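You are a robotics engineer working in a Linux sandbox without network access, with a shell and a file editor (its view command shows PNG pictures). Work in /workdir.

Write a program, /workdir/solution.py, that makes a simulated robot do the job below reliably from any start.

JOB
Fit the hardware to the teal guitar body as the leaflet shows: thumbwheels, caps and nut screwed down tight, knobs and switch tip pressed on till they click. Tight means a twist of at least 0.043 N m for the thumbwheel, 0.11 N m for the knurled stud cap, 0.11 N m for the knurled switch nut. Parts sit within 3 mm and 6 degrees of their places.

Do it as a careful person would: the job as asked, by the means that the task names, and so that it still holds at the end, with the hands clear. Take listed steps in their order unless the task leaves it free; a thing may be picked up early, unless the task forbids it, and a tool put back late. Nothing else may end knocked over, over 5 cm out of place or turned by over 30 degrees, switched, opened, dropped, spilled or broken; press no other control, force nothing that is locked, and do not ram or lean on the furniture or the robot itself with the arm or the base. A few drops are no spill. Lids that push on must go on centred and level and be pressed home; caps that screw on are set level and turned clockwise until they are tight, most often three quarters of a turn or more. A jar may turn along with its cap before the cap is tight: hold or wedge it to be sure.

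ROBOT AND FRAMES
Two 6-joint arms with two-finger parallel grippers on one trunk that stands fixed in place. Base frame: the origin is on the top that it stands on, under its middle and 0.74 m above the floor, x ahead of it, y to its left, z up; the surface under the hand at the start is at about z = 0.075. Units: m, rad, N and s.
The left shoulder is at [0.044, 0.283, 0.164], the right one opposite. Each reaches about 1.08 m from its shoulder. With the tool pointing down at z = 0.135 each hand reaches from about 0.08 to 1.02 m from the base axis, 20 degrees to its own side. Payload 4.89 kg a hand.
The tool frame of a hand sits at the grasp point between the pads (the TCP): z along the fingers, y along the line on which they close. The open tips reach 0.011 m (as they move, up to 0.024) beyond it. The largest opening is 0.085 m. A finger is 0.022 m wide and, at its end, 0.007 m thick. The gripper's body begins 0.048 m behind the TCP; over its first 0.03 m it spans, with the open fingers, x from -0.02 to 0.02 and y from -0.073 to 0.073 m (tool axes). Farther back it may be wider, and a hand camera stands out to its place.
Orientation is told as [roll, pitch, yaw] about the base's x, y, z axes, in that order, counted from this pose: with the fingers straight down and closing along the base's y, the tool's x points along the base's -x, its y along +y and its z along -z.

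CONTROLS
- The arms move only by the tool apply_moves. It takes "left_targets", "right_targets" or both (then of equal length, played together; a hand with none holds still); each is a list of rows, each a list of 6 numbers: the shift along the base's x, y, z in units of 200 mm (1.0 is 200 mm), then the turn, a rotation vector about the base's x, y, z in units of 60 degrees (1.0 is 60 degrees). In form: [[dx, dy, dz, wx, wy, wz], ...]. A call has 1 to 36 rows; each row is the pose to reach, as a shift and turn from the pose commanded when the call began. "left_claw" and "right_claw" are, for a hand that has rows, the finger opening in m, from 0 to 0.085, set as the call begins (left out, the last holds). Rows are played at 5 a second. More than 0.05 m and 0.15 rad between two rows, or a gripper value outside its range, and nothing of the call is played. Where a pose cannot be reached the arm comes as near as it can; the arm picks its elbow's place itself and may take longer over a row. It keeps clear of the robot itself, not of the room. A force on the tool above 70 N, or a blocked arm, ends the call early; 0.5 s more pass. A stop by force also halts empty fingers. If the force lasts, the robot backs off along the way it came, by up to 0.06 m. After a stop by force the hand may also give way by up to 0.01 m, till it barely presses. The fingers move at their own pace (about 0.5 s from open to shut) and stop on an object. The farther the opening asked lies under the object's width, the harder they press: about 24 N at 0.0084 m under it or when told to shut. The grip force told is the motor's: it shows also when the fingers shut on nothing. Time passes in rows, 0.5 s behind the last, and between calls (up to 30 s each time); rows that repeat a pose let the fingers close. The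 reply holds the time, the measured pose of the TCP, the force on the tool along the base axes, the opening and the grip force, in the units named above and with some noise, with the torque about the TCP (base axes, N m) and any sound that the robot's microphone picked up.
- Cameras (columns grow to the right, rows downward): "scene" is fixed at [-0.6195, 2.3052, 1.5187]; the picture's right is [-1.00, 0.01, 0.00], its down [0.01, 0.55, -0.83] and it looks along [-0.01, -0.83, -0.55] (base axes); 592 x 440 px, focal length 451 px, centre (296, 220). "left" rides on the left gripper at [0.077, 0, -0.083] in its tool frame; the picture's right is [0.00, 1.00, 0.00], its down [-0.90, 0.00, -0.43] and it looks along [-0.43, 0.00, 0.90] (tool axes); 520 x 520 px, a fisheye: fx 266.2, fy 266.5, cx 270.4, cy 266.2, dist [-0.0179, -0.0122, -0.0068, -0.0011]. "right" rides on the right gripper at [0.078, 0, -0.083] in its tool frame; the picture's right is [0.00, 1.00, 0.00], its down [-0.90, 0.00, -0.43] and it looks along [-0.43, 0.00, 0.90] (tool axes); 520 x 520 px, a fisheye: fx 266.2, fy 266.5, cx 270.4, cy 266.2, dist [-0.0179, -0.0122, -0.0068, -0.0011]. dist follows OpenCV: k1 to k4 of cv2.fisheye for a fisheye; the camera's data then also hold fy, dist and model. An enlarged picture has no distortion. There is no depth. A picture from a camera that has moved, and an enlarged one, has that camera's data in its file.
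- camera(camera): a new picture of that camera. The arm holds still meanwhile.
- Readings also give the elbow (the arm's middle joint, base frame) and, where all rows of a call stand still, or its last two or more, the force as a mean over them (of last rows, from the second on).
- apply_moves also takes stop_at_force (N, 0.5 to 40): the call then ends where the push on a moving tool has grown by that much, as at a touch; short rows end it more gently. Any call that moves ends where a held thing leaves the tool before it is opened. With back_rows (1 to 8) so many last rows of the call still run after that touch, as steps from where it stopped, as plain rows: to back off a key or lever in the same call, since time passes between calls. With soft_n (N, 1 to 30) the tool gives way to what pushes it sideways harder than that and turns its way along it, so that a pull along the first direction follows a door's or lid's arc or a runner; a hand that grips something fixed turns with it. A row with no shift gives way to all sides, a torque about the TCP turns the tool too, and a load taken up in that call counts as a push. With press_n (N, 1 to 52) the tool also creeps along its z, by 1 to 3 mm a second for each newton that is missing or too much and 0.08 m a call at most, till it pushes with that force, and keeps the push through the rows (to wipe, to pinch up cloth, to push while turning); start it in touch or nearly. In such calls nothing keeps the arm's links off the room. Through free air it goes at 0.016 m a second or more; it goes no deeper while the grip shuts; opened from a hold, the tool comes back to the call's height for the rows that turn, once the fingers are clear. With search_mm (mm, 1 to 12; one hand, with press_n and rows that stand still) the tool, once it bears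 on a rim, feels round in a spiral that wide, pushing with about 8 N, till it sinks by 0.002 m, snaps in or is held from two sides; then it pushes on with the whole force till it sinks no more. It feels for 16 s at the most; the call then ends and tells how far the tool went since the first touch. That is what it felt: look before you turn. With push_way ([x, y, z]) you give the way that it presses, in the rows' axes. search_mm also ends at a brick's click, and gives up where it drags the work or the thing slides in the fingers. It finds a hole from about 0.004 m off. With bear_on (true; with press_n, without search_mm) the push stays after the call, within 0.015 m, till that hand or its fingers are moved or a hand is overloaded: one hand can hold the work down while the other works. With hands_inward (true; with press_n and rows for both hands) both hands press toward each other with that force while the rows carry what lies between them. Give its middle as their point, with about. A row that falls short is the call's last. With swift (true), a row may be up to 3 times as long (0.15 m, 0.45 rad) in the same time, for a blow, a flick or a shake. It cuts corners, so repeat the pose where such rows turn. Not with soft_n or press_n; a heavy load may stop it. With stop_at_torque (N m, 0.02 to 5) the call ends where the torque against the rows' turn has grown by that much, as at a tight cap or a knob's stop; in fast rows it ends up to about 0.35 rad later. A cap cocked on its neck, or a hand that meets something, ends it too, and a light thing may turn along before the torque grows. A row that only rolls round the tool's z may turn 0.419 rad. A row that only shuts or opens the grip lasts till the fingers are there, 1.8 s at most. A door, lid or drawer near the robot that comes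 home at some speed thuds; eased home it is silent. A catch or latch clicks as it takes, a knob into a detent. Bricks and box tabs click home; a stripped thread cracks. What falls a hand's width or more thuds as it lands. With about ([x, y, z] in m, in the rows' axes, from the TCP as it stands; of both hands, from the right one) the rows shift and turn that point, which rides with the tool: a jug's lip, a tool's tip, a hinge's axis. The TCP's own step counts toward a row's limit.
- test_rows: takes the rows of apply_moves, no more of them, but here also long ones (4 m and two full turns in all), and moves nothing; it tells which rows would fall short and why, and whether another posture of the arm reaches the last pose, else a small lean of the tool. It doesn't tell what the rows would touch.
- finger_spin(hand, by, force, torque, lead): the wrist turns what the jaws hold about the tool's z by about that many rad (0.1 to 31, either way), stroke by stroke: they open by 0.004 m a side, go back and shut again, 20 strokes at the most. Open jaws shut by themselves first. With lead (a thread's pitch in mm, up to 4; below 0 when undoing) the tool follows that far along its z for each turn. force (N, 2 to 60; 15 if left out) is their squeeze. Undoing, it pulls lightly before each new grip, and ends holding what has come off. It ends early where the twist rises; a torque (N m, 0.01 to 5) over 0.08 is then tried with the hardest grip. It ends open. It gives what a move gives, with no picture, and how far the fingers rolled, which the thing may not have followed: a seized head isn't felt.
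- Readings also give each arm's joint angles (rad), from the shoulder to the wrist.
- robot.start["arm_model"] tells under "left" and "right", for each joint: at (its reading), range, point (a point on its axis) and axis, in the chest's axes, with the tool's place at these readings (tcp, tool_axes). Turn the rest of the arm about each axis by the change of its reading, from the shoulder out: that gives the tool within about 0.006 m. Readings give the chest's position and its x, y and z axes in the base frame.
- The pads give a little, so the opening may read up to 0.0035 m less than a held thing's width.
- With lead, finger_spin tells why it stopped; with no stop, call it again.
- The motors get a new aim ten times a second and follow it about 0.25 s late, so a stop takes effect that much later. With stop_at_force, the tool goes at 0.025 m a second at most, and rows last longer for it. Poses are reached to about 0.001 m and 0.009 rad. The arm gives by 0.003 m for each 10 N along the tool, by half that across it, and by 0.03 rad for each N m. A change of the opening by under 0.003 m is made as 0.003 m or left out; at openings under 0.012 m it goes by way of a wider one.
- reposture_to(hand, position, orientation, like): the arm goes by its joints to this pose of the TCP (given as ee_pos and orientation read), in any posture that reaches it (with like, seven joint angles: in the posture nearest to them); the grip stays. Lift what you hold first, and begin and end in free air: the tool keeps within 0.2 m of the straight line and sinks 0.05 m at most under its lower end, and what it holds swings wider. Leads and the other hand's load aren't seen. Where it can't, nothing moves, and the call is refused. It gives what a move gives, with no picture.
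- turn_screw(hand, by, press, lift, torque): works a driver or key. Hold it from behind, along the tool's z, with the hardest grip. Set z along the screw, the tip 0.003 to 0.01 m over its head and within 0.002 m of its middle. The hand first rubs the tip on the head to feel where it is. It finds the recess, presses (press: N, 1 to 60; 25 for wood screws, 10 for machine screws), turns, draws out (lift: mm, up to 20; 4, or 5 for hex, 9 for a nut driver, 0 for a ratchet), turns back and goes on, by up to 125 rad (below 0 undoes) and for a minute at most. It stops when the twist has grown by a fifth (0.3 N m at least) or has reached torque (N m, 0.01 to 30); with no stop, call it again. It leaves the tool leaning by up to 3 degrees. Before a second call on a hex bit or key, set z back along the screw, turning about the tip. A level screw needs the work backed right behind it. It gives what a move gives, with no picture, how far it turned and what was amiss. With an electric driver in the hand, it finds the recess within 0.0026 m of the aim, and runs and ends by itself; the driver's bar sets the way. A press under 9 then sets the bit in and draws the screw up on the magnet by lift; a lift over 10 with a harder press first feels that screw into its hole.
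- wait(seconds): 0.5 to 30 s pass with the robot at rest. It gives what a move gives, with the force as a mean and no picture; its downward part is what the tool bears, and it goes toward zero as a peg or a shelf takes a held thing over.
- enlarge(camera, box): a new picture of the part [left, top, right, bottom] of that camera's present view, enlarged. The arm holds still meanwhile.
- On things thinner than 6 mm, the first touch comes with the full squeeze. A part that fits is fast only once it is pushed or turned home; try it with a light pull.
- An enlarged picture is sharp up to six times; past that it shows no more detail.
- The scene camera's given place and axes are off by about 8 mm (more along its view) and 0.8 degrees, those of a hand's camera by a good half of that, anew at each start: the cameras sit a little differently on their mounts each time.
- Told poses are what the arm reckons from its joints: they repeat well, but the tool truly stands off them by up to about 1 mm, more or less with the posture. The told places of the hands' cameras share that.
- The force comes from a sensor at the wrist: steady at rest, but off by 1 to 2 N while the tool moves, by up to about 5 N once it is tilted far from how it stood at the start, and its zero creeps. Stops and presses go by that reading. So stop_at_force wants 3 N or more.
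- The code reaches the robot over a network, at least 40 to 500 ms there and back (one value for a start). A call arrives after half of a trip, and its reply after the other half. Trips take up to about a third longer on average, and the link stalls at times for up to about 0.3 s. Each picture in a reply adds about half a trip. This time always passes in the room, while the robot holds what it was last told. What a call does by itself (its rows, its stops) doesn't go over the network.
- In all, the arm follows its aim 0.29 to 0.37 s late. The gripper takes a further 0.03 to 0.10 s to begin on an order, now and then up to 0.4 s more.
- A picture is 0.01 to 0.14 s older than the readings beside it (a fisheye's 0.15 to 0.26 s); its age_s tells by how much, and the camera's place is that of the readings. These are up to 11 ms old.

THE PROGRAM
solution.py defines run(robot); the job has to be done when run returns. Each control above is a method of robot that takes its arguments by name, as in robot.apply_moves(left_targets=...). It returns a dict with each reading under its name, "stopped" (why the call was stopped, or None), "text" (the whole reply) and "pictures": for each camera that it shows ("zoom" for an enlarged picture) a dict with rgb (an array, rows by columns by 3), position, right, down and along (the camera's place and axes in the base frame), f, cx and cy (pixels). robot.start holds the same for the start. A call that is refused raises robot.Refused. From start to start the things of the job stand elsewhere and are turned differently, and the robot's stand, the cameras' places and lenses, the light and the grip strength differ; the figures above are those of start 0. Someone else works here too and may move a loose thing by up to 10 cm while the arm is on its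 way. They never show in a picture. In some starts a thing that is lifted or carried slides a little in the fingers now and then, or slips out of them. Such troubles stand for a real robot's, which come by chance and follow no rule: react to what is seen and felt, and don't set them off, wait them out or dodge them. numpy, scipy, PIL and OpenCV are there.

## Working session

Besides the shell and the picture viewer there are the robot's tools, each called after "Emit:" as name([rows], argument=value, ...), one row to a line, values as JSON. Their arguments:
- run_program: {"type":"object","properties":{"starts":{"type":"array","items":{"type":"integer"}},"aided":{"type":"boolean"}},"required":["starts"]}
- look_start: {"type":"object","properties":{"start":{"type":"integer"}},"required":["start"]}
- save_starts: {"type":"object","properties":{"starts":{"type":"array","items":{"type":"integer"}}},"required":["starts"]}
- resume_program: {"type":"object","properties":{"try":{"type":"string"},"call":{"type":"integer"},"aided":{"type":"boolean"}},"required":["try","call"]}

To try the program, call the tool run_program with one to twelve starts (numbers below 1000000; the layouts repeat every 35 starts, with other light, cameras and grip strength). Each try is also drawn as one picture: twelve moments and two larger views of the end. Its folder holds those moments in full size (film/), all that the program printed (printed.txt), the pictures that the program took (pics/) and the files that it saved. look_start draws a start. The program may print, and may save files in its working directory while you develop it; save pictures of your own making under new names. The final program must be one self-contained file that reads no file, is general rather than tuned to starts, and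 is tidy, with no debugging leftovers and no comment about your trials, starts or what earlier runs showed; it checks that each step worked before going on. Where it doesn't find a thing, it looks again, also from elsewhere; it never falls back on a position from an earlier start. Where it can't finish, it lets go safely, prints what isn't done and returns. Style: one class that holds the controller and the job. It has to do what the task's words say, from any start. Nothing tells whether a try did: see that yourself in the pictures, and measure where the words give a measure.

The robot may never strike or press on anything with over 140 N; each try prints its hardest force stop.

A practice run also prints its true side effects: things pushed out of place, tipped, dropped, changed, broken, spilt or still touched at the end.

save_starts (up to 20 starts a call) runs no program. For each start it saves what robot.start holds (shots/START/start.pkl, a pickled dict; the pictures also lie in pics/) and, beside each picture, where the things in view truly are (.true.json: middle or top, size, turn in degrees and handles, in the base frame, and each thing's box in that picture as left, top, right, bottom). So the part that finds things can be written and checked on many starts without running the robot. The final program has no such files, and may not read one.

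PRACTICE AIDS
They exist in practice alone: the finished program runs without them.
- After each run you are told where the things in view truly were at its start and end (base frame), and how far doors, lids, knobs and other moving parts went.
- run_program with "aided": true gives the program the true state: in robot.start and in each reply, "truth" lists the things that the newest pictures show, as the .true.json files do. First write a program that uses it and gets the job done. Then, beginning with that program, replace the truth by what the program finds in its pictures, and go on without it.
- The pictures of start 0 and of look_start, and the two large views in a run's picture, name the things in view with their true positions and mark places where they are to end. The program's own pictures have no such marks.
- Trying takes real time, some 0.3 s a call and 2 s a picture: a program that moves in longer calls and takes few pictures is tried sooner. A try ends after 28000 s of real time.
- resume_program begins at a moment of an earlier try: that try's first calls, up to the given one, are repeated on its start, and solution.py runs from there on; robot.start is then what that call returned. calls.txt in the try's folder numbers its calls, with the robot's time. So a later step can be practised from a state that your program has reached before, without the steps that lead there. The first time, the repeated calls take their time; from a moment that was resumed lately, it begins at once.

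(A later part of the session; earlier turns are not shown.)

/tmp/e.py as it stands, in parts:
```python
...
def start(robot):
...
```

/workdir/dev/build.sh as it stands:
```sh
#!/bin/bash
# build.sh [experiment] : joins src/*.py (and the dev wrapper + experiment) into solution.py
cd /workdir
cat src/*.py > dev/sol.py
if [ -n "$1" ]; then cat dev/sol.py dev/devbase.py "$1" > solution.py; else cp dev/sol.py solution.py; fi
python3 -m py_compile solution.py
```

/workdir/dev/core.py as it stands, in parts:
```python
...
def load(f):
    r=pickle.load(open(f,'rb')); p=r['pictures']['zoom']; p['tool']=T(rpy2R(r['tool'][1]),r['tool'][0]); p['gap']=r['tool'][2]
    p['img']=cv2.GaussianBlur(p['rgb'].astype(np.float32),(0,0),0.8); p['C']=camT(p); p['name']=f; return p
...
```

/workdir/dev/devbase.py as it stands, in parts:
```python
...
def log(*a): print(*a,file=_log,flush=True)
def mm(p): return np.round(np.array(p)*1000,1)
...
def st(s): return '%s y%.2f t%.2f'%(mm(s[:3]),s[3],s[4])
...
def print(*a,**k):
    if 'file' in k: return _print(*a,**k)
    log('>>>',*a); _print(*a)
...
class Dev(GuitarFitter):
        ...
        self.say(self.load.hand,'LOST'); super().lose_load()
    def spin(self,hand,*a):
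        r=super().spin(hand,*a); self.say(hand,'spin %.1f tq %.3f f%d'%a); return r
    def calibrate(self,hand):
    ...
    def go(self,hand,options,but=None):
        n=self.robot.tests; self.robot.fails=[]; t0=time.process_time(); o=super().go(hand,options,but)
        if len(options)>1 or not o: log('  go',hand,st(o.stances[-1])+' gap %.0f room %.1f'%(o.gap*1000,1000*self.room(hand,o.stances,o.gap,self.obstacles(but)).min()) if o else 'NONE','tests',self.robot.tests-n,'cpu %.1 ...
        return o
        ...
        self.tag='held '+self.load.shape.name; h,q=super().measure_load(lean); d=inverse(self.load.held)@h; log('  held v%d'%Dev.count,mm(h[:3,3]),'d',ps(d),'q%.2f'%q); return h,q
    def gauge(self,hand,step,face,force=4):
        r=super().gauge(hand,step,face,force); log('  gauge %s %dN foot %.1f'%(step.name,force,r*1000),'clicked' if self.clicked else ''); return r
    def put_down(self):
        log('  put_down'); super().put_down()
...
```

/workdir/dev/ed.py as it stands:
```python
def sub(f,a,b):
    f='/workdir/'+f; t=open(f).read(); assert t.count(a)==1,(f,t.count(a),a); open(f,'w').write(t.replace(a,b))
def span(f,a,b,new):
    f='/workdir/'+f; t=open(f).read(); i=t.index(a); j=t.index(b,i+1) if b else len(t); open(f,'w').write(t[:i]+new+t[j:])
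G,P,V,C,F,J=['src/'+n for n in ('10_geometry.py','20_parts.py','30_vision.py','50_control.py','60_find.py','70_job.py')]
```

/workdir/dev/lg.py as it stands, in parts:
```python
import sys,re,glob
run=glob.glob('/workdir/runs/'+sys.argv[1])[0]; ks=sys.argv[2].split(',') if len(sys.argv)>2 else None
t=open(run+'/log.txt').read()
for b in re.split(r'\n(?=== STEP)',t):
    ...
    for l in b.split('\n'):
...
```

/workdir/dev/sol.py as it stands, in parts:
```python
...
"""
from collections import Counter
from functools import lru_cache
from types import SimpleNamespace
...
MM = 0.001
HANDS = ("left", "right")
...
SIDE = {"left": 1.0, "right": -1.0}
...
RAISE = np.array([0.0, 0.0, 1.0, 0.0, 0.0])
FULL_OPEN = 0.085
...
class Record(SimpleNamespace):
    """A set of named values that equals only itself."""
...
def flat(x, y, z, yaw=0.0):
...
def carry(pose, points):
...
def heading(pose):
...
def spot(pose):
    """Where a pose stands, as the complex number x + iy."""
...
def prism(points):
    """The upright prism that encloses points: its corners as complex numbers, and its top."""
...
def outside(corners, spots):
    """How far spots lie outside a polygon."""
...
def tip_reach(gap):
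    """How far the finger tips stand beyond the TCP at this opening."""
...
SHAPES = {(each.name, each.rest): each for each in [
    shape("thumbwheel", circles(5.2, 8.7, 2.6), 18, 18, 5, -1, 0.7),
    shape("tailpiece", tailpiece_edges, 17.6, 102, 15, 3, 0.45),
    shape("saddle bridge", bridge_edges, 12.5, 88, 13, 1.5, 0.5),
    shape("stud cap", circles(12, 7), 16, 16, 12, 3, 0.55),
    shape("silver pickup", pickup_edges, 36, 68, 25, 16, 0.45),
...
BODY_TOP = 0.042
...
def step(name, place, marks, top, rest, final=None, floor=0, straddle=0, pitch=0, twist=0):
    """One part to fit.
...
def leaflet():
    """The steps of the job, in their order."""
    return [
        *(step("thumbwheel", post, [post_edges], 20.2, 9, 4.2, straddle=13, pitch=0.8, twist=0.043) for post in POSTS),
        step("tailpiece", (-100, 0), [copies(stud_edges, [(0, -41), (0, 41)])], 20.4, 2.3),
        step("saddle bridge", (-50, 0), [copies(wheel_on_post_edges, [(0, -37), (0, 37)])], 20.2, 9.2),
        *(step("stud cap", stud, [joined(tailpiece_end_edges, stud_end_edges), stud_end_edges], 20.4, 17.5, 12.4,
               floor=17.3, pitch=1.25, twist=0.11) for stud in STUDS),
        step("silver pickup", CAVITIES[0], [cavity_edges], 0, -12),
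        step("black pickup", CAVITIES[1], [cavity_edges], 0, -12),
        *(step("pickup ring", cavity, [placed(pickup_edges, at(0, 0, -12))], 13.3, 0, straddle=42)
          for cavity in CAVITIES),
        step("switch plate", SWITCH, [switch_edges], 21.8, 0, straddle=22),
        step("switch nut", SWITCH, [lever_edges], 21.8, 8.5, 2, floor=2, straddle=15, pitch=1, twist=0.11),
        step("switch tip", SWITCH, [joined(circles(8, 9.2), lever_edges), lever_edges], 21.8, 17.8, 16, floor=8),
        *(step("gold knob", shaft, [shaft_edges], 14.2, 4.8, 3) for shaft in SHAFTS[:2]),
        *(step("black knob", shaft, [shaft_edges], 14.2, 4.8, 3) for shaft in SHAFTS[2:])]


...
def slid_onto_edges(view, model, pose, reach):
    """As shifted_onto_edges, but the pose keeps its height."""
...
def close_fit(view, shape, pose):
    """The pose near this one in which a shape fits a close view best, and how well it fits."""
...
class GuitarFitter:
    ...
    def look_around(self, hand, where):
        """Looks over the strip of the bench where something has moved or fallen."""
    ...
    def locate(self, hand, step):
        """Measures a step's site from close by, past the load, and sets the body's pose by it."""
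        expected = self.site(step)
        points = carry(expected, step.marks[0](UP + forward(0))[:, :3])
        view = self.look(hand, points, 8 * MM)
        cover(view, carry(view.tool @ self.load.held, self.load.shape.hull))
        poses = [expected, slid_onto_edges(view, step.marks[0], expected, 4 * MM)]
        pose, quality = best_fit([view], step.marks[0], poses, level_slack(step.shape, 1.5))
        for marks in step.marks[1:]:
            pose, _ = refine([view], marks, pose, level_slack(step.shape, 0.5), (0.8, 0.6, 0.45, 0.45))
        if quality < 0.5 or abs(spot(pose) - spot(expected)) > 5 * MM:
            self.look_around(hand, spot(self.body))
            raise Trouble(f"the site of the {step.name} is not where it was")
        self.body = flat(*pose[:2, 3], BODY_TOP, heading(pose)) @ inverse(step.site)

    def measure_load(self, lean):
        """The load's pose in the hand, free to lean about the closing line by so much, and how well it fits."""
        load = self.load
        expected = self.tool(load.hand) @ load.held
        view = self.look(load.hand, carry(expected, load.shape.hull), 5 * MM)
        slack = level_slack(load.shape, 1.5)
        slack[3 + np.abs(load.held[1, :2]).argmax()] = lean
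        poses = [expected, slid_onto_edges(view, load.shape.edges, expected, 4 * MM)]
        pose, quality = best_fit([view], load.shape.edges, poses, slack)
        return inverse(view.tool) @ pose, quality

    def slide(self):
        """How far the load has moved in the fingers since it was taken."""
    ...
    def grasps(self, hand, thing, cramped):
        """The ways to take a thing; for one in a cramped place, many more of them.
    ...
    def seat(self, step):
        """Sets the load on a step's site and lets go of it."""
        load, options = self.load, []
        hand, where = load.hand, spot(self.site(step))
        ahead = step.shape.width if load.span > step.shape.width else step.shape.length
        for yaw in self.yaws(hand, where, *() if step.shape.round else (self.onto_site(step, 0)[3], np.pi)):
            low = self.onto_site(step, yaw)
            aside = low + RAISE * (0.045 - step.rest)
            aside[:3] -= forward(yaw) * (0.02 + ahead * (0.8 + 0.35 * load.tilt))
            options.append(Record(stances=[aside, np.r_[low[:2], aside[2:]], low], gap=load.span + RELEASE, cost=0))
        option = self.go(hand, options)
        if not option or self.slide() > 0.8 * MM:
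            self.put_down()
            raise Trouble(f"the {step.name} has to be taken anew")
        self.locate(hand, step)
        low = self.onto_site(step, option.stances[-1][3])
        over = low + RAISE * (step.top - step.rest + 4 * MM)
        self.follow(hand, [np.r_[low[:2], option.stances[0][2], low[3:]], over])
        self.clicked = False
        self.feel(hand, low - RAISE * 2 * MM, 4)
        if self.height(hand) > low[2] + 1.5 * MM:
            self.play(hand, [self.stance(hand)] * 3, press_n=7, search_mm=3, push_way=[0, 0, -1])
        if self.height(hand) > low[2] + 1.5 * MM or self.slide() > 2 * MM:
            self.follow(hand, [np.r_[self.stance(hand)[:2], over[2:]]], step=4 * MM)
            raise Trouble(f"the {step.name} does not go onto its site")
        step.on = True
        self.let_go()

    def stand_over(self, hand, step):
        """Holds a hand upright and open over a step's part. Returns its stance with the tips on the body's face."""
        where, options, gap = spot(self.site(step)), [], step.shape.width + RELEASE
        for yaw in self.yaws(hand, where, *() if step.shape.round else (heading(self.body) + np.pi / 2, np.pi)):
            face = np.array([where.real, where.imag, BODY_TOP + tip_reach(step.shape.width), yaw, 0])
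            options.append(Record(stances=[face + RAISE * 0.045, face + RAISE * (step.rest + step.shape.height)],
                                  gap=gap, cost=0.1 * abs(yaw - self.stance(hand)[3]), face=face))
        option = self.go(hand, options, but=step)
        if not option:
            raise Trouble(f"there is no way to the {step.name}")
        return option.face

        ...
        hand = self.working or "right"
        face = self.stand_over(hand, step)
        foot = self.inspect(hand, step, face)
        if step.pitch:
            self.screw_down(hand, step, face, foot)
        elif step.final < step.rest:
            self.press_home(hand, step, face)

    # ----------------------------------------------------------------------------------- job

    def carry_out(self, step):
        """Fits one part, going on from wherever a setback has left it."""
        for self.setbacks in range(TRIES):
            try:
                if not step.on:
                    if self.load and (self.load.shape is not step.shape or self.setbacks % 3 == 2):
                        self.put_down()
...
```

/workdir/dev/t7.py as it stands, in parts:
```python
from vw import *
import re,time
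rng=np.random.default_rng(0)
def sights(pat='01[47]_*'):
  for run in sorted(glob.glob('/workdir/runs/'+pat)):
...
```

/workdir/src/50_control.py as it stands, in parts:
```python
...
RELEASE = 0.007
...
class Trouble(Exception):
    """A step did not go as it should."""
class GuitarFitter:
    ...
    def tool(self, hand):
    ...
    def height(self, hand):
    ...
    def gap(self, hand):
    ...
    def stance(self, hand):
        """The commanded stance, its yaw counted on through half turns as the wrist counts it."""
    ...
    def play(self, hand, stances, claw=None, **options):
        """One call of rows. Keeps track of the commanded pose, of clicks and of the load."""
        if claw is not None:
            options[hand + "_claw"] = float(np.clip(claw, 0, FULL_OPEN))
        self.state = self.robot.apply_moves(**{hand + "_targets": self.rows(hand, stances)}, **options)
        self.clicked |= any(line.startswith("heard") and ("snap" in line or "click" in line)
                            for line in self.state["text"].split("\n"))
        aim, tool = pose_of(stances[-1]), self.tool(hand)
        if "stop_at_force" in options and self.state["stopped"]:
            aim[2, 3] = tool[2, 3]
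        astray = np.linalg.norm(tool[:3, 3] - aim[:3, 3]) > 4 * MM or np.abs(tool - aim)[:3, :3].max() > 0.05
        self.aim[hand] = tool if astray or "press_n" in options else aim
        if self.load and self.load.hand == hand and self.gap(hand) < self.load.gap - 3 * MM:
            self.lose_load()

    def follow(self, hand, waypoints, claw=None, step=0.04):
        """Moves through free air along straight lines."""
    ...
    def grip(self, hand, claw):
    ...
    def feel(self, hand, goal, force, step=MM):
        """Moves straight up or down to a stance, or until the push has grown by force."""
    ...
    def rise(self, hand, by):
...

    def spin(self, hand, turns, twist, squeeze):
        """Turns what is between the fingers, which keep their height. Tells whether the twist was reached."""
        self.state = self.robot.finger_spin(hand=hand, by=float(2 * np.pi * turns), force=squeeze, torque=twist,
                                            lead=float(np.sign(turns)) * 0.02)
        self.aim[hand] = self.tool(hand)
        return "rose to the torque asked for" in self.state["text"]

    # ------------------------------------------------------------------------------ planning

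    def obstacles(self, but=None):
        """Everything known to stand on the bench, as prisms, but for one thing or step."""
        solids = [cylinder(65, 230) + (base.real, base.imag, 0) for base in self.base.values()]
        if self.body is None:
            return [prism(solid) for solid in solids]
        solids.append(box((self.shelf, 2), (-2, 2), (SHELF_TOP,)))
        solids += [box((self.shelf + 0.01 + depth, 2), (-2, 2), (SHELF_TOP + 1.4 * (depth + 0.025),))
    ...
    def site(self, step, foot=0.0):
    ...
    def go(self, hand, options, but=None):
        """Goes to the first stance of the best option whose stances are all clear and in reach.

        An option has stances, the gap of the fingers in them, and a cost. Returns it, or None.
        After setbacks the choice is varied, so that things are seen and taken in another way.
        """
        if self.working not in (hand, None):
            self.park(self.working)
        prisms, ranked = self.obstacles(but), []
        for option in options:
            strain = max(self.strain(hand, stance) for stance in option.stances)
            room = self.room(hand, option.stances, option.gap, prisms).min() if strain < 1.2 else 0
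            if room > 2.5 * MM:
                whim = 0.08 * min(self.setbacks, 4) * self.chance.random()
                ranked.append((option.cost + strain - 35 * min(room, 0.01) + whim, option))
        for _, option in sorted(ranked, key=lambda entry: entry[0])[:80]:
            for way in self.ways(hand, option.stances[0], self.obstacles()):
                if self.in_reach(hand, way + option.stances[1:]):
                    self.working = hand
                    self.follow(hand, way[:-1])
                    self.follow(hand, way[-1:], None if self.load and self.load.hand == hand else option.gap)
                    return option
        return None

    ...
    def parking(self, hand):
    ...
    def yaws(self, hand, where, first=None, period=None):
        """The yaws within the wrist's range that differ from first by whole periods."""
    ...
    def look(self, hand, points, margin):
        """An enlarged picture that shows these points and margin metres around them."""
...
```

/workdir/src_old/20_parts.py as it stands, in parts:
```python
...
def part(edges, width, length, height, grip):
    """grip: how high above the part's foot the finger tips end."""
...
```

```bash
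cd /workdir && grep -A3 "L7 " runs/016_start7/log.txt | cut -c1-330; grep -E "^stock|tailpiece \[" runs/018_start7/log.txt | head -2 | cut -c1-900; python3 dev/lg.py 018_start1 3,7,8,12 ring | cut -c1-190 | head -110
```

```text
L7 tailpiece [169. 390.] r113
  go left [172.7 360.2  24.6] y-1.45 t1.05 gap 30 room 30.0 tests 28 cpu 1.1 ["left hand would fall short: row 5, 6 (row 5: the arm would meet the robot's body; short by 0.021 m and 0.0 rad; no clear posture reaches the last pose from here)"]
   shift -18 span 18 tumb 0
L7 thumbwheel [ 570. -235.] r543
  go right [ 570.  -235.    40.6] y0.10 t0.00 gap 30 room 14.2 tests 1 cpu 2.2 
   shift 0 span 18 tumb 0
L7 thumbwheel [ 570. -295.] r525
  go right [ 570.  -295.    40.6] y-0.02 t0.00 gap 30 room 14.2 tests 1 cpu 2.1 
   shift 0 span 18 tumb 0
L7 gold knob [ 319. -331.] r274
  go right [ 319.  -331.    27.7] y-0.80 t0.00 gap 37 room 14.3 tests 1 cpu 1.9 
   shift 0 span 25 tumb 0
L7 gold knob [ 383. -362.] r328
  go right [ 382.8 -359.1   29.1] y-1.50 t-0.15 gap 37 room 11.2 tests 1 cpu 2.0 
   shift 0 span 25 tumb 0
L8 thumbwheel [ 536. -308.] r489
stock v16 shelf 0.6260836223458204 kit [ 0.29 -0.38] board [ 540.2 -263.9]
    pickup ring [362 327   0] 0.87; black pickup [383 470   0] 0.73; silver pickup [562 338   0] 0.72; pickup ring [465 333   0] 0.82; saddle bridge [526 453   0] 0.72; tailpiece [168 389   0] 0.59; gold knob [ 318 -330    0] 0.94; switch plate [ 509 -235   17] 0.95; gold knob [ 382 -361    0] 0.92; black knob [243 -79   0] 0.91; black knob [ 440 -364    0] 0.85; stud cap [ 343 -210    0] 0.97; stud cap [196 -18   0] 0.96; switch tip/lying [ 431 -216    0] 0.88; switch nut [ 509 -295   17] 0.95; thumbwheel [ 569 -295   17] 0.92; thumbwheel [ 569 -234   17] 0.92
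== STEP 3 saddle bridge call 227 t992
 go left [247.8 368.4 25.2] y1.15 t0.90 gap 24 room 30.0 tests 10 ["left hand would fall short: row 5, 6 (row 5: the arm would meet the robot's body; short by 0.042 m and 0.0 rad; no clear p
 sight v32 saddle bridge upright True [243.3 358.3 0.] r[0 0 154.6] d [-0.1 -0.3] q ['1.00']
 {5} goal [247.9 368.1 25.2] c242 t1004 [247.8 368. 25.2] F [2.7, 0.5, 0.7] gap 24.9 g0 | 
 shut goal [247.9 368.1 25.2] c243 t1006 [247.8 368. 25.2] F [2.5, 0.2, 0.5] gap 12.8 g41 | 
 held v33 [-12.9 -0.1 24.3] d [-0.2 0.3 0.] r[0 0 -0.1] q0.85
 {14} goal [247.9 368.1 41.2] c245 t1008 [248. 367.7 41.4] F [1.7, 0.4, -1.0] gap 12.8 g41 | 
 put_down
 go left [475.8 493.3 25.2] y1.00 t0.90 gap 20 room 30.0 tests 1 
 {3.5} goal [475.8 493.3 23.2] c251 t1020 [476.3 493. 25.1] F [2.3, 0.0, 0.6] gap 12.8 g41 | STOP 15 (left)
 go left [470 483.9 25.7] y1.00 t0.00 gap 24 room 30.0 tests 1 
 sight v34 saddle bridge upright True [470.6 484.5 0.] r[0 0 147.6] d [0.6 0.5] q ['0.77']
 {5} goal [470.6 484.5 25.7] c259 t1034 [471.4 484.1 25.8] F [0.3, -0.6, 0.4] gap 24.9 g0 | 
 shut goal [470.6 484.5 25.7] c260 t1036 [471.5 484.1 25.9] F [0.1, -0.7, 0.9] gap 12.8 g41 | 
 held v35 [-0.2 0.2 25.8] d [-0.8 -0.4 0.1] q0.75
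 {14} goal [470.6 484.5 41.7] c262 t1038 [471.2 484. 41.8] F [0.5, -0.5, -1.1] gap 12.8 g40 | 
 go left [448.5 113.7 77.] y0.01 t-0.00 gap 20 room 12.8 tests 1 
 held v36 [0 -0.1 25.8] d [-0.3 0.2 0.] r[-0.9 0 0.2] q0.86
 put_down
 go left [499.8 453.7 25.8] y0.38 t-0.00 gap 20 room 30.0 tests 1 
 {3.5} goal [499.8 453.7 23.8] c272 t1056 [500.5 453.5 27.4] F [0.1, -1.0, 1.1] gap 12.8 g40 | STOP 14 (left)
>>> Trying again: the saddle bridge has to be taken anew.
 go left [500 453.9 25.7] y0.38 t0.00 gap 24 room 30.0 tests 1 
 sight v37 saddle bridge upright True [500.5 453.9 0.] r[0 0 111.8] d [0.5 -0.1] q ['0.91']
 {5} goal [500.5 453.9 25.7] c280 t1068 [500.8 453.8 25.5] F [0.3, -1.2, 0.5] gap 24.9 g0 | 
 shut goal [500.5 453.9 25.7] c281 t1070 [500.8 453.8 25.6] F [0.2, -0.8, 1.6] gap 12.8 g41 | 
 held v38 [0.3 0.2 25.5] d [0 0 0.1] q0.93
 {14} goal [500.5 453.9 41.7] c283 t1072 [500.5 453.6 41.8] F [0.1, -1.4, -0.8] gap 12.8 g41 | 
 go left [449. 113.8 76.7] y0.01 t-0.00 gap 20 room 12.5 tests 1 
 held v39 [0.2 0.2 25.5] d [0 -0.1 0.] r[-0.3 0 -0.2] q0.85
 site v40 [448.6 114.2 42.] r[0 0 -89.6] d [-0.2 0.3] coarse [-0.2 0.3] q0.79
 {4} goal [448.8 114.1 74.7] c291 t1086 [449.9 113.8 76.9] F [0.4, -0.2, 1.4] gap 12.8 g40 | STOP 19 (left)
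 held v41 [0.2 0.2 25.5] d [0 -0.1 0.] r[-0.3 0 -0.1] q0.89
 go left [448.6 114.2 88.4] y0.01 t0.00 gap 20 room 23.8 tests 1 
 shut goal [448.6 114.2 103.5] c299 t1096 [449.4 114.1 103.6] F [0.6, -0.3, 0.1] gap 0.0 g33 | 
 {4} goal [448.6 114.2 83.9] c300 t1101 [449.4 113.8 87.8] F [0.2, -0.3, 1.2] gap 0.0 g34 | STOP 23 (left)
 gauge saddle bridge 4N foot 8.5 
== STEP 7 black pickup call 425 t1558
 go left [521.5 330.4 38.8] y0.52 t0.00 gap 48 room 30.0 tests 1 
 sight v57 black pickup upright True [521.9 330.3 0.] r[0 0 119.] d [0.5 -0.1] q ['1.00']
 {5} goal [521.9 330.3 38.8] c431 t1567 [522.4 330.3 38.3] F [0.3, -0.3, 1.0] gap 48.4 g0 | 
 shut goal [521.9 330.3 38.8] c432 t1569 [522.4 330.2 38.5] F [0.0, 0.1, 1.0] gap 36.1 g40 | 
 held v58 [0.5 0 38.3] d [-0.4 0.2 0.2] r[0 0 0.1] q1.00
 {14} goal [521.9 330.3 54.8] c434 t1571 [522.7 329.7 54.7] F [-0.3, -0.8, -1.0] gap 36.1 g41 | 
 go left [449.4 -30.8 68.4] y0.01 t0.00 gap 43 room 6.4 tests 1 
 held v59 [3. 0.1 38.4] d [0 2.6 -0.1] r[1.2 0 0.1] q0.86
 put_down
 go left [260.4 2.7 38.4] y-0.83 t0.00 gap 43 room 29.8 tests 1 
 {3.5} goal [260.4 2.7 36.4] c444 t1588 [261. 2.4 41.4] F [0.4, -1.0, 1.7] gap 36.1 g40 | STOP 11 (left)
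>>> Trying again: the black pickup has to be taken anew.
 go right [260 3.1 38.8] y-0.83 t0.00 gap 48 room 29.1 tests 2 
 sight v60 black pickup upright True [260.3 3.1 0.] r[0 0 42.7] d [0.3 -0.1] q ['1.00']
 {5} goal [260.3 3.1 38.8] c455 t1608 [260.6 2.9 38.9] F [0.9, -0.5, 0.9] gap 48.4 g0 | 
 shut goal [260.3 3.1 38.8] c456 t1610 [260.5 2.8 39.] F [0.6, -0.5, 1.0] gap 36.1 g40 | 
 held v61 [0.3 0 38.8] d [-0.1 -0.1 0.2] r[-0.1 0 0.] q1.00
 {14} goal [260.3 3.1 54.8] c458 t1612 [260.5 2.8 55.] F [0.3, -0.1, -2.0] gap 36.1 g41 | 
 go right [449. -30.8 68.9] y0.01 t-0.00 gap 43 room 6.9 tests 1 
 held v62 [0.3 0 38.7] d [0 0 0.1] r[-0.4 0 -0.] q1.00
 site v63 [448.4 -30.4 42.] r[0 0 -89.2] d [-0.4 0.4] coarse [-0.4 0.4] q0.74
 {4} goal [448.6 -30.4 66.9] c466 t1625 [448.8 -30.5 69.2] F [1.1, -0.6, 0.8] gap 36.1 g41 | STOP 19 (right)
 held v64 [0.3 0 38.7] d [0 0 0.1] r[-0.4 0 -0.] q1.00
 go right [448.4 -30.4 77.8] y0.01 t0.00 gap 43 room 15.8 tests 1 
 shut goal [448.4 -30.4 95.3] c474 t1635 [448.6 -30.4 95.2] F [0.3, -0.1, 0.9] gap 0.0 g33 | 
 {4} goal [448.4 -30.4 74.7] c475 t1641 [448.5 -30.2 79.1] F [0.7, -0.1, 0.7] gap 0.0 g31 | STOP 24 (right)
 gauge black pickup 4N foot -12.2 
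== STEP 8 pickup ring call 476 t1642
 go left [160.8 74.7 23.5] y-0.03 t0.00 gap 58 room 30.0 tests 2 
 sight v65 pickup ring upright True [161. 75.5 0.] r[0 0 88.5] d [0.1 0.8] q ['1.00']
 {5} goal [161. 75.5 23.5] c485 t1659 [162. 74.9 24.1] F [0.2, 0.1, 0.7] gap 58.1 g0 | 
 shut goal [161. 75.5 23.5] c486 t1661 [161.9 74.9 24.2] F [0.1, -0.5, 0.4] gap 46.0 g41 | 
 held v66 [0.7 -0.1 23.9] d [-0.6 -0.2 0.3] r[-0.1 0 0.3] q0.97
 {14} goal [161. 75.5 39.5] c488 t1663 [161.7 75. 39.7] F [0.4, -0.5, 0.1] gap 46.0 g40 | 
 LOST c491 t1666 [291.8 71.5 115.6] F [0.6, -0.1, 0.8] gap 0.0 g31 | heard: thud STOP 5 (left hand): the held thing left the tool; the commanded pose is now the measured one
body True [447.9 63.2 41.9] r[0 0.2 -89.4] q0.71
stock v68 
    ['    pickup ring [214  72   0] 0.88', ' pickup ring [352 455   0] 0.88']
>>> Trying again: the pickup ring slipped out of the fingers.
 go left [214.9 72.8 23.5] y-0.03 t0.00 gap 58 room 30.0 tests 1 
 sight v69 pickup ring upright True [215. 72.5 0.] r[0 0 89.1] d [0 -0.3] q ['1.00']
 {5} goal [215. 72.5 23.5] c506 t1691 [215.3 72.2 24.3] F [0.2, 0.1, 0.2] gap 58.3 g0 | 
 shut goal [215. 72.5 23.5] c507 t1692 [215.3 72.2 24.] F [0.5, -0.1, 0.0] gap 46.0 g40 | 
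 held v70 [0.4 0 23.5] d [-0.3 0 0.5] r[-0.1 0 0.] q0.95
 {14} goal [215. 72.5 39.5] c509 t1694 [215.1 72.2 39.8] F [0.3, -0.3, -0.1] gap 46.0 g41 | 
 go left [448.2 63.3 65.6] y0.01 t-0.00 gap 53 room 4.2 tests 1 
 held v71 [0.5 0 23.4] d [0 0.1 0.1] r[-0.1 0 -0.] q0.97
 site v72 [447.7 62.8 42.] r[0 0 -88.9] d [-0.1 -0.5] coarse [-0.1 -0.5] q1.00
 {4} goal [448.1 62.8 63.6] c517 t1708 [448.7 62.5 65.8] F [0.7, 0.1, 1.0] gap 46.0 g41 | STOP 22 (left)
 held v73 [0.4 -0.1 23.4] d [0 0 0.1] r[-0.1 0 -0.] q0.88
 go left [447.7 62.8 71.5] y0.02 t0.00 gap 53 room 6.6 tests 1 
 {4} goal [447.7 62.8 67.5] c526 t1724 [448.8 62.6 72.5] F [0.8, 0.0, 1.5] gap 41.6 g0 | STOP 26 (left)
 gauge pickup ring 4N foot 0.4 
== STEP 12 switch tip call 637 t2133
 go right [409.8 -359.4 24.4] y0.70 t0.90 gap 22 room 3.1 tests 1 
 sight v89 switch tip lying True [402.6 -366.5 0.] r[0 0 -54.2] d [1.3 0.] q ['0.72', '0.99', '0.70']
 go right [417.6 -355.6 22.3] y0.63 t1.05 gap 22 room 2.8 tests 1 
 sight v90 switch tip lying True [402.4 -366.8 0.] r[0 0 -54.3] d [-0.2 -0.3] q ['0.84', '0.99', '0.70']
 {5} goal [417.4 -356. 22.3] c647 t2147 [417.2 -355.9 22.] F [2.5, -1.0, -1.0] gap 22.4 g0 | 
 shut goal [417.4 -356. 22.3] c648 t2149 [417.3 -355.9 21.9] F [2.5, -0.9, -1.0] gap 9.9 g41 | 
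 held v91 [-9.9 -0.1 26.6] d [-0.1 0.4 0.] r[0 0 0.4] q0.89
 {14} goal [417.4 -356. 38.3] c650 t2151 [417.1 -356.1 38.3] F [1.8, -1.3, -1.4] gap 9.9 g41 | 
 put_down
 go right [334.2 -230.1 27.] y-0.36 t-0.52 gap 17 room 30.0 tests 4 ["right hand would fall short: row 4, 5 (row 4: the arm would meet the robot's body; short by 0.015 m and 0.0 rad; no clea
 {3.5} goal [334.2 -230.1 25.] c659 t2166 [333.7 -229.9 26.6] F [-0.1, -2.0, 1.4] gap 9.9 g41 | STOP 15 (right)
 go right [350 -236. 28.2] y0.27 t0.00 gap 22 room 30.0 tests 1 
 sight v92 switch tip upright True [349.6 -235.9 0.] r[0 0 -110.5] d [-0.4 0.1] q ['1.00', '0.54', '0.85']
 {5} goal [349.6 -235.9 28.2] c667 t2181 [348.9 -235.6 27.9] F [1.1, 0.0, -0.5] gap 21.6 g0 | 
 shut goal [349.6 -235.9 28.2] c668 t2183 [348.9 -235.6 27.9] F [1.1, -0.2, -0.5] gap 9.9 g41 | 
 held v93 [-0.6 0 27.9] d [-0.4 0.1 0.] q0.94
 {14} goal [349.6 -235.9 44.2] c670 t2185 [348.9 -235.8 44.1] F [1.0, -0.5, -0.5] gap 9.9 g41 | 
 go right [531. -91.6 87.7] y0.38 t-0.00 gap 17 room 4.7 tests 1 
```

```bash
cd /workdir && python3 dev/lg.py 018_start1 12 tip | cut -c1-230 | sed -n '19,48p'; python3 dev/lg.py 018_start14 2 | cut -c1-150 | grep -E "held|go |>>>|STOP"; grep -h "site v" runs/018_start{1,4,14}/log.txt | cut -c1-120 | sed -E 's/ +/ /g; s/coarse.*q/q/; s/\[ ?[0-9. -]+\] r\[ ?-?0\. +-?0\./r[/' | paste - - - | column -t -s$'\t'
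```

```text
 go right [531. -91.6 87.7] y0.38 t-0.00 gap 17 room 4.7 tests 1 
 held v94 [-0.5 -0.1 27.9] d [0 -0.1 0.] q0.96
body True [444.6 61.7 42.7] r[0 0.2 -90.2] q0.77
stock v97 
    []
 site v95 [526. -94.8 42.] r[0 0 -90.2] d [-5.5 -3.4] coarse [-2.6 -2.] q0.49
>>> Trying again: the site of the switch tip is not where it was.
 go right [525.5 -95.2 87.7] y0.69 t-0.00 gap 17 room 4.8 tests 1 
 held v98 [-0.6 -0.1 27.9] d [0 0 0.] q0.94
 site v99 [526.5 -94.2 42.] r[0 0 -90.2] d [0.5 0.7] coarse [0.5 0.7] q0.93
 {4} goal [526. -94.5 85.7] c691 t2210 [525.5 -94.2 91.7] F [0.4, -0.4, -0.3] gap 9.9 g41 | STOP 7 (right)
 {'press_n': 7, 'search_mm': 3, 'push_way': [0, 0, -1]} goal [526. -94.5 91.7] c692 t2215 [525.5 -94.9 89.3] F [0.3, 0.7, 1.5] gap 9.9 g41 | the right tool went since the first touch: [-0.0003, -0.0007, -0.0003
>>> Trying again: the switch tip does not go onto its site.
 put_down
 go right [349.4 -237.7 27.9] y0.16 t-0.00 gap 17 room 30.0 tests 1 
 {3.5} goal [349.4 -237.7 25.9] c698 t2227 [349.5 -238. 28.] F [0.9, 0.0, 0.3] gap 9.9 g41 | STOP 14 (right)
 go right [350 -237.6 28.2] y-0.46 t0.00 gap 22 room 30.0 tests 1 
 sight v100 switch tip upright True [349.9 -238.1 0.] r[0 0 -80.6] d [-0.1 -0.5] q ['1.00', '0.57', '0.85']
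 {5} goal [349.9 -238.1 28.2] c706 t2242 [350.4 -238.3 28.1] F [0.2, -0.6, 0.5] gap 21.6 g0 | 
 shut goal [349.9 -238.1 28.2] c707 t2243 [350.4 -238.3 28.1] F [0.3, -0.5, 0.8] gap 9.9 g41 | 
 held v101 [0.2 -0.1 28.1] d [0 0.3 0.] q0.92
 {14} goal [349.9 -238.1 44.2] c709 t2246 [350 -238.1 44.5] F [0.7, -0.3, 0.3] gap 9.9 g41 | 
 go right [526.7 -94. 87.9] y0.69 t0.00 gap 17 room 4.7 tests 1 
 held v102 [0.2 0 28.1] d [0 0 0.] q0.96
 site v103 [526. -94.2 42.] r[0 0 -90.2] d [-0.5 0.] coarse [-0.5 0.] q0.98
 {4} goal [526.1 -93.9 85.9] c717 t2257 [526.2 -94. 89.9] F [0.9, -0.5, 1.3] gap 9.9 g41 | STOP 11 (right)
 {'press_n': 7, 'search_mm': 3, 'push_way': [0, 0, -1]} goal [526.1 -93.9 89.9] c718 t2263 [526.4 -94.5 88.8] F [0.1, 1.4, 0.6] gap 9.9 g41 | the right tool went since the first touch: [0.0, -0.0004, -0.0009] S
 held v104 [0.2 0 28.1] d [0 0 0.] q0.94
 go right [526. -94.2 99.] y0.69 t0.00 gap 17 room 13.6 tests 1 
 shut goal [526. -94.2 107.1] c726 t2273 [526.5 -94.2 107.3] F [0.8, -0.3, 0.4] gap 0.0 g33 | 
 go left [300.9 454.1 29.4] y-1.22 t0.30 gap 30 room 18.7 tests 2 
 held v28 [-4. 0.1 29.9] d [-0.4 0.1 0.1] r[0 0 0.1] q0.73
 go left [453.2 166.3 74.1] y0.01 t0.30 gap 25 room 8.1 tests 1 
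 held v29 [-4.2 0.1 29.7] d [0 -0.2 0.1] r[-0.9 0 0.1] q0.95
 go left [354.8 367.7 29.8] y0.28 t0.30 gap 25 room 30.0 tests 1 
 {3.5} goal [354.8 367.7 27.8] c209 t772 [354. 367.5 29.5] F [0.5, 0.4, 0.5] gap 18.0 g30 | STOP 16 (left)
>>> Trying again: the tailpiece has to be taken anew.
 go left [350 366.3 27.2] y0.28 t0.00 gap 30 room 30.0 tests 1 
 held v31 [-1.8 0.2 27.5] d [0.5 -0.5 0.2] r[-0.1 0 0.1] q0.94
 go left [446.5 166.2 71.9] y0.00 t0.00 gap 25 room 8.2 tests 1 
 held v32 [-1.5 0 27.5] d [-0.2 0.3 0.] r[-0.5 0 0.2] q0.95
 {4} goal [447.6 165.1 69.9] c228 t802 [446.7 165. 89.6] F [-0.2, 0.8, 0.3] gap 18.0 g30 | STOP 8 (left)
 held v34 [-1.6 0 27.5] d [-0.2 0.2 -0.] r[-0.6 0 0.3] q0.86
 go left [449.3 165.2 83.5] y0.01 t0.00 gap 25 room 19.8 tests 1 
 {4} goal [449.3 165.2 79.] c238 t825 [449.4 164.7 83.] F [0.5, -0.8, 0.4] gap 0.0 g22 | STOP 30 (left)bash: column: command not found
```

```bash
cd /workdir/dev && python3 - <<'E'
from ed import *
sub(P,'21.8, 17.8, 16, floor=8)','21.8, 18.3, 12.2, floor=8)')
sub(P,'20.2, 9, 4.2, straddle','20.2, 9, 4.2, straddle')
sub(C,'''        self.aim[hand] = tool if astray or "press_n" in options else aim
''','''        pressing = "stop_at_force" in options and not self.state["stopped"]
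        self.aim[hand] = tool if astray and not pressing or "press_n" in options else aim
''')
span(C,'    def spin(self','    # ------------------------------------------------------------------------------ planning','''    def spin(self, hand, turns, pitch, twist, squeeze):
        """Turns what is between the fingers along its thread. Tells whether the twist was reached, and the roll."""
        self.state = self.robot.finger_spin(hand=hand, by=float(2 * np.pi * turns), force=squeeze, torque=float(twist),
                                            lead=float(np.sign(turns) * pitch / MM))
        self.aim[hand] = self.tool(hand)
        rolled = re.search(r"fingers rolled: *(-?[\\d.]+)", self.state["text"])
        return "rose to the torque asked for" in self.state["text"], float(rolled[1]) if rolled else 0.0

''')
sub(G,'from collections import Counter\n','import re\nfrom collections import Counter\n')
sub(C,'''        prisms, ranked = self.obstacles(but), []
        for option in options:''','''        prisms, ranked, empty = self.obstacles(but), [], not (self.load and self.load.hand == hand)
        if empty and options and self.gap(hand) > options[0].gap + 0.01:
            self.grip(hand, options[0].gap)
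        for option in options:''')
sub(C,'None if self.load and self.load.hand == hand else option.gap)','option.gap if empty else None)')
sub(F,'''        view = self.look(hand, points, 8 * MM)''','''        view = self.look(hand, points, 0.012)''')
sub(F,'slid_onto_edges(view, step.marks[0], expected, 4 * MM)]','slid_onto_edges(view, step.marks[0], expected, 8 * MM)]')
sub(F,'abs(spot(pose) - spot(expected)) > 5 * MM','abs(spot(pose) - spot(expected)) > 9 * MM')
sub(F,'    def measure_load(self, lean):','''    def recentre(self, hand, step, foot):
        """Follows the body to where the turning of a part has dragged it."""
        expected = self.site(step, foot)
        pose, quality = close_fit(self.look(hand, carry(expected, step.shape.hull), 0.01), step.shape, expected)
        if quality > 0.6:
            self.body = flat(*(pose - expected)[:2, 3], 0) @ self.body

    def measure_load(self, lean):''')
sub(J,'self.slide() > 0.8 * MM','self.slide() > MM')
span(J,'    def stand_over','    # ----------------------------------------------------------------------------------- job','''    def over_site(self, hand, step, tips, gap):
        """The upright stance over a step's site with the finger tips at a height over the body's face."""
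        return np.r_[self.site(step)[:2, 3], BODY_TOP + tips + tip_reach(gap), self.stance(hand)[3], 0]

    def stand_over(self, hand, step):
        """Holds a hand upright and open over a step's part."""
        shape, options = step.shape, []
        for yaw in self.yaws(hand, spot(self.site(step)), *() if shape.round else (heading(self.body) + np.pi / 2, np.pi)):
            stances = [np.r_[self.over_site(hand, step, tips, shape.width)[:3], yaw, 0]
                       for tips in (0.045, step.rest + shape.height)]
            options.append(Record(stances=stances, gap=shape.width + RELEASE, cost=0.1 * abs(yaw - self.stance(hand)[3])))
        if not self.go(hand, options, but=step):
            raise Trouble(f"there is no way to the {step.name}")

    def gauge(self, hand, step, force=4):
        """Pushes on the top of a step's part with the finger tips. Returns the height of its foot, as felt."""
        top = self.over_site(hand, step, step.shape.height, step.straddle)
        over = top + RAISE * (step.top + 4 * MM)
        self.follow(hand, [over], step.straddle)
        self.feel(hand, top + RAISE * (step.final - 3 * MM - 0.4 * MM * force), force, 0.8 * MM)
        foot = self.height(hand) - top[2]
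        self.follow(hand, [over], step=0.012)
        return foot

    def inspect(self, hand, step):
        """Feels that a step's part is on its site, no higher than where it rests. Returns the height of its foot.

        If it is not, the body is measured anew; the second time in a row, the part has to be fetched again.
        """
        foot = self.gauge(hand, step)
        if step.final - 2.5 * MM < foot < step.rest + 2 * MM:
            step.doubted = False
            return foot
        step.on, step.doubted = not step.doubted, not step.doubted
        self.look_around(hand, spot(self.site(step)))
        if not step.on and foot > step.rest:
            self.loose = [thing for thing in self.loose if abs(spot(thing.pose) - spot(self.site(step))) > 0.01]
            self.loose.append(Record(shape=step.shape, pose=self.site(step, foot), score=1))
        raise Trouble(f"the {step.name} does not sit on its site")

    def twist(self, hand, step, foot, turns, torque, squeeze):
        """Turns a part by so many turns, and then feels how high it is. Returns what spin tells, and that height."""
        width, wide = step.shape.width, step.shape.width + RELEASE + MM
        low = self.over_site(hand, step, step.floor + MM + max(turns, 0) * step.pitch, width)
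        self.follow(hand, [np.r_[low[:2], self.stance(hand)[2], low[3:]]], wide)
        self.feel(hand, low, 5, 2 * MM)
        reached = self.height(hand) < low[2] + 2 * MM
        tight, rolled = self.spin(hand, turns, step.pitch, torque, squeeze) if reached else (False, 0.0)
        self.grip(hand, wide)
        self.rise(hand, self.over_site(hand, step, step.top + step.shape.height + 4 * MM, width)[2] - self.height(hand))
        self.recentre(hand, step, max(foot - rolled / (2 * np.pi) * step.pitch, step.final))
        return tight, rolled, self.inspect(hand, step)

    def screw_down(self, hand, step, foot):
        """Screws a part down until it is tight at the foot of its thread and turns no further when tried again.

        Where the fingers slip before the ample twist that is asked at first, less is asked, but
        always more than the job needs. A part that jams on its way is undone a turn and started anew.
        """
        hardest, last_turns, firmness = 60 if step.twist > 0.08 else 15, 0, 0
        for _ in range(16):
            turns = np.clip((foot - step.final) / step.pitch - 0.3, 0.7, 2.9)
            last_turns += turns == 0.7
            torque = step.twist + np.interp(last_turns, (4, 7), (1, 0.4)) * (0.2 * step.twist + 0.01)
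            tight, rolled, foot = self.twist(hand, step, foot, turns, torque, hardest if firmness else 15)
            firmness = firmness + 1 + (rolled < 0.3) if tight else 0
            if firmness >= 3 and foot < step.final + 1.5 * MM:
                return
            if firmness >= 3:
                firmness, foot = 0, self.twist(hand, step, foot, -1, 2 * torque, hardest)[2]
        raise Trouble(f"the {step.name} does not screw down")

    def press_home(self, hand, step):
        """Presses on a part with the shut finger tips until it clicks, or is found to be home already."""
        for force in (26, 38):
            self.gauge(hand, step, force)
            if self.clicked:
                break
        if self.inspect(hand, step) > (step.final + 2 * MM if self.clicked else (step.rest + step.final) / 2):
            raise Trouble(f"the {step.name} does not click home")

    def make_fast(self, step):
        """Checks that a part sits on its site, and screws or presses it home if it needs that."""
        hand = self.working or "right"
        self.stand_over(hand, step)
        foot = self.inspect(hand, step)
        if step.pitch:
            self.screw_down(hand, step, foot)
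        elif step.final < step.rest:
            self.press_home(hand, step)

''')
D='dev/devbase.py'
sub(D,"'spin %.1f tq %.3f f%d'%a","'spin %.1f tq %.3f f%d'%(a[0],a[2],a[3])")
span(D,'    def gauge(self','    def put_down','''    def gauge(self,hand,step,force=4):
        r=super().gauge(hand,step,force); log('  gauge %s %dN'%(step.name,force),'foot %.1f%s'%(r*1000,'c' if self.clicked else '')); return r
    def recentre(self,hand,step,foot):
        self.tag='recentre '+step.name; b=self.body; del Q[:]; super().recentre(hand,step,foot); log('  recentre v%d'%Dev.count,mm((self.body-b)[:2,3]),'q%.2f'%Q[-1][1])
''')
E
cat > sp.sh <<'E'
#!/bin/bash
# spin/gauge summary of a run
grep -hE "spin|gauge|==|recentre|>>>" /workdir/runs/$1/log.txt | sed -E 's/ +/ /g; s/ c[0-9]+ t/ t/; s/stopped: the twist at the wrist rose.*/TIGHT/; s/fingers //' | awk '/==/{printf "\n%s %s %s:", $3,$5,$NF; next} /gauge/{printf " G%s",$NF; next} />>>/{printf " <%s>",substr($0,19,46); next} /recentre/{gsub(/[][]/,""); printf " (%s,%s %s)",$3,$4,$5; next} {match($0,/rolled: -?[0-9.]+ strokes: [0-9]+/); split(substr($0,RSTART,RLENGTH),a," "); printf " [%s r%.1f s%s%s]",$2,a[2],a[4],(/TIGHT/?" T":"")}'; echo
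E
chmod +x sp.sh; cd ..; dev/build.sh dev/none.py; grep -h "spin -1" runs/018_start1/log.txt | cut -c1-400; python3 - <<'E'
import pickle
s=pickle.load(open('/workdir/shots/7/start.pkl','rb')); print(s['left_ee_pos'],s['right_ee_pos'])
for k in (0,1,2,3,4,5,6,8,9,10,11,12,13,14,15,16,17,18,19):
    s=pickle.load(open('/workdir/shots/%d/start.pkl'%k,'rb')); print(k,s['left_ee_pos'],end=' ')
E
```

```text
    spin -1.0 tq 0.123 f15 c156 t595 [485.7 115.1  68.9] [-0.011, -0.003, 0.705] F [0.4, -0.2, -0.2] Tz 0.0 gap 26.4 g0 | fingers rolled: -6.283 strokes: 4
    spin -1.0 tq 0.123 f15 c174 t736 [485.8 114.7  67.8] [0.002, -0.005, 0.705] F [1.0, 0.1, -0.5] Tz -0.01 gap 26.4 g0 | fingers rolled: -6.283 strokes: 4
[0.677, 0.3514, 0.2934] [0.5355, -0.1677, 0.2902]
0 [0.5104, 0.2339, 0.3234] 1 [0.5567, 0.0698, 0.309] 2 [0.5363, 0.167, 0.3035] 3 [0.5303, 0.1838, 0.256] 4 [0.664, 0.2129, 0.2532] 5 [0.5346, 0.1716, 0.2708] 6 [0.5864, 0.1628, 0.2616] 8 [0.5424, 0.1435, 0.2751] 9 [0.6044, 0.2686, 0.355] 10 [0.6404, 0.0973, 0.2532] 11 [0.5189, 0.2122, 0.3516] 12 [0.5944, 0.2265, 0.2791] 13 [0.6205, 0.216, 0.3164] 14 [0.5438, 0.1406, 0.2614] 15 [0.5045, 0.2449, 0.2931] 16 [0.3954, 0.4954, 0.3452] 17 [0.5132, 0.2251, 0.3288] 18 [0.6846, 0.2694, 0.2515] 19 [0.5153, 0.2221, 0.3267] 
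```

```bash
cd /workdir && cat > dev/e_mix.py <<'E'

def dry(robot):
    g=Dev(robot)
    for hand in reversed(HANDS):
        back=g.stance(hand); back[0]=min(back[0],.42); g.follow(hand,[back,g.parking(hand)],FULL_OPEN)
    g.body=flat(.45,.066,BODY_TOP,-np.pi/2); g.shelf=.626; g.kit=np.array([.286,-.379])
    rng=np.random.default_rng(1); real=g.follow; t0=time.time()
    g.follow=lambda hand,w,claw=None,**k: None if len(w) or claw is None or claw==option_gap[0] else real(hand,w,claw)
    option_gap=[None]
    for k in range(110):
        if g.robot.calls>6000: break
        name=rng.choice(['tailpiece','saddle bridge','pickup ring','silver pickup','gold knob','stud cap','switch tip'],p=[.25,.15,.2,.15,.1,.05,.1])
        s=SHAPES[name,'lying' if name=='switch tip' else 'upright']; hand='left' if s.length>.05 else 'right'
        while True:
            w=g.base[hand]+rng.uniform(.1,.17)*np.exp(1j*rng.uniform(-1.5,1.0)*SIDE[hand]); t=Record(shape=s,pose=flat(w.real,w.imag,0,rng.uniform(-np.pi,np.pi)),score=1)
            d=outside(prism(carry(t.pose,s.hull))[0],g.base[hand])
            if .095<d<.125: break
        g.loose=[t]; g.working=None; n=g.robot.tests
        log('L',name,mm([w.real,w.imag]),'r%.0f d%.0f head %.0f'%(abs(w-g.base[hand])*1000,d*1000,np.degrees(heading(t.pose))))
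        for cramped in (False,True):
            opts=g.grasps(hand,t,cramped); real(hand,[],opts[0].gap)
            o=g.go(hand,opts,but=t)
            if o: break
        log('R',name,mm([w.real,w.imag]),'d%.0f head %.0f'%(d*1000,np.degrees(heading(t.pose))),'tests',g.robot.tests-n,'NONE' if not o else 'cr%d shift %.0f span %.0f tumb %d %s'%(cramped,o.shift*1000,o.span*1000,o.tumbling,st(o.stances[-1])))
_run=run
def run(robot):
    if abs(robot.start['left_ee_pos'][1]-0.1435)<.001 and abs(robot.start['left_ee_pos'][0]-0.5424)<.001: dry(robot)
    else: _run(robot)
E
dev/build.sh dev/e_mix.py
```

```text
(no output)
```

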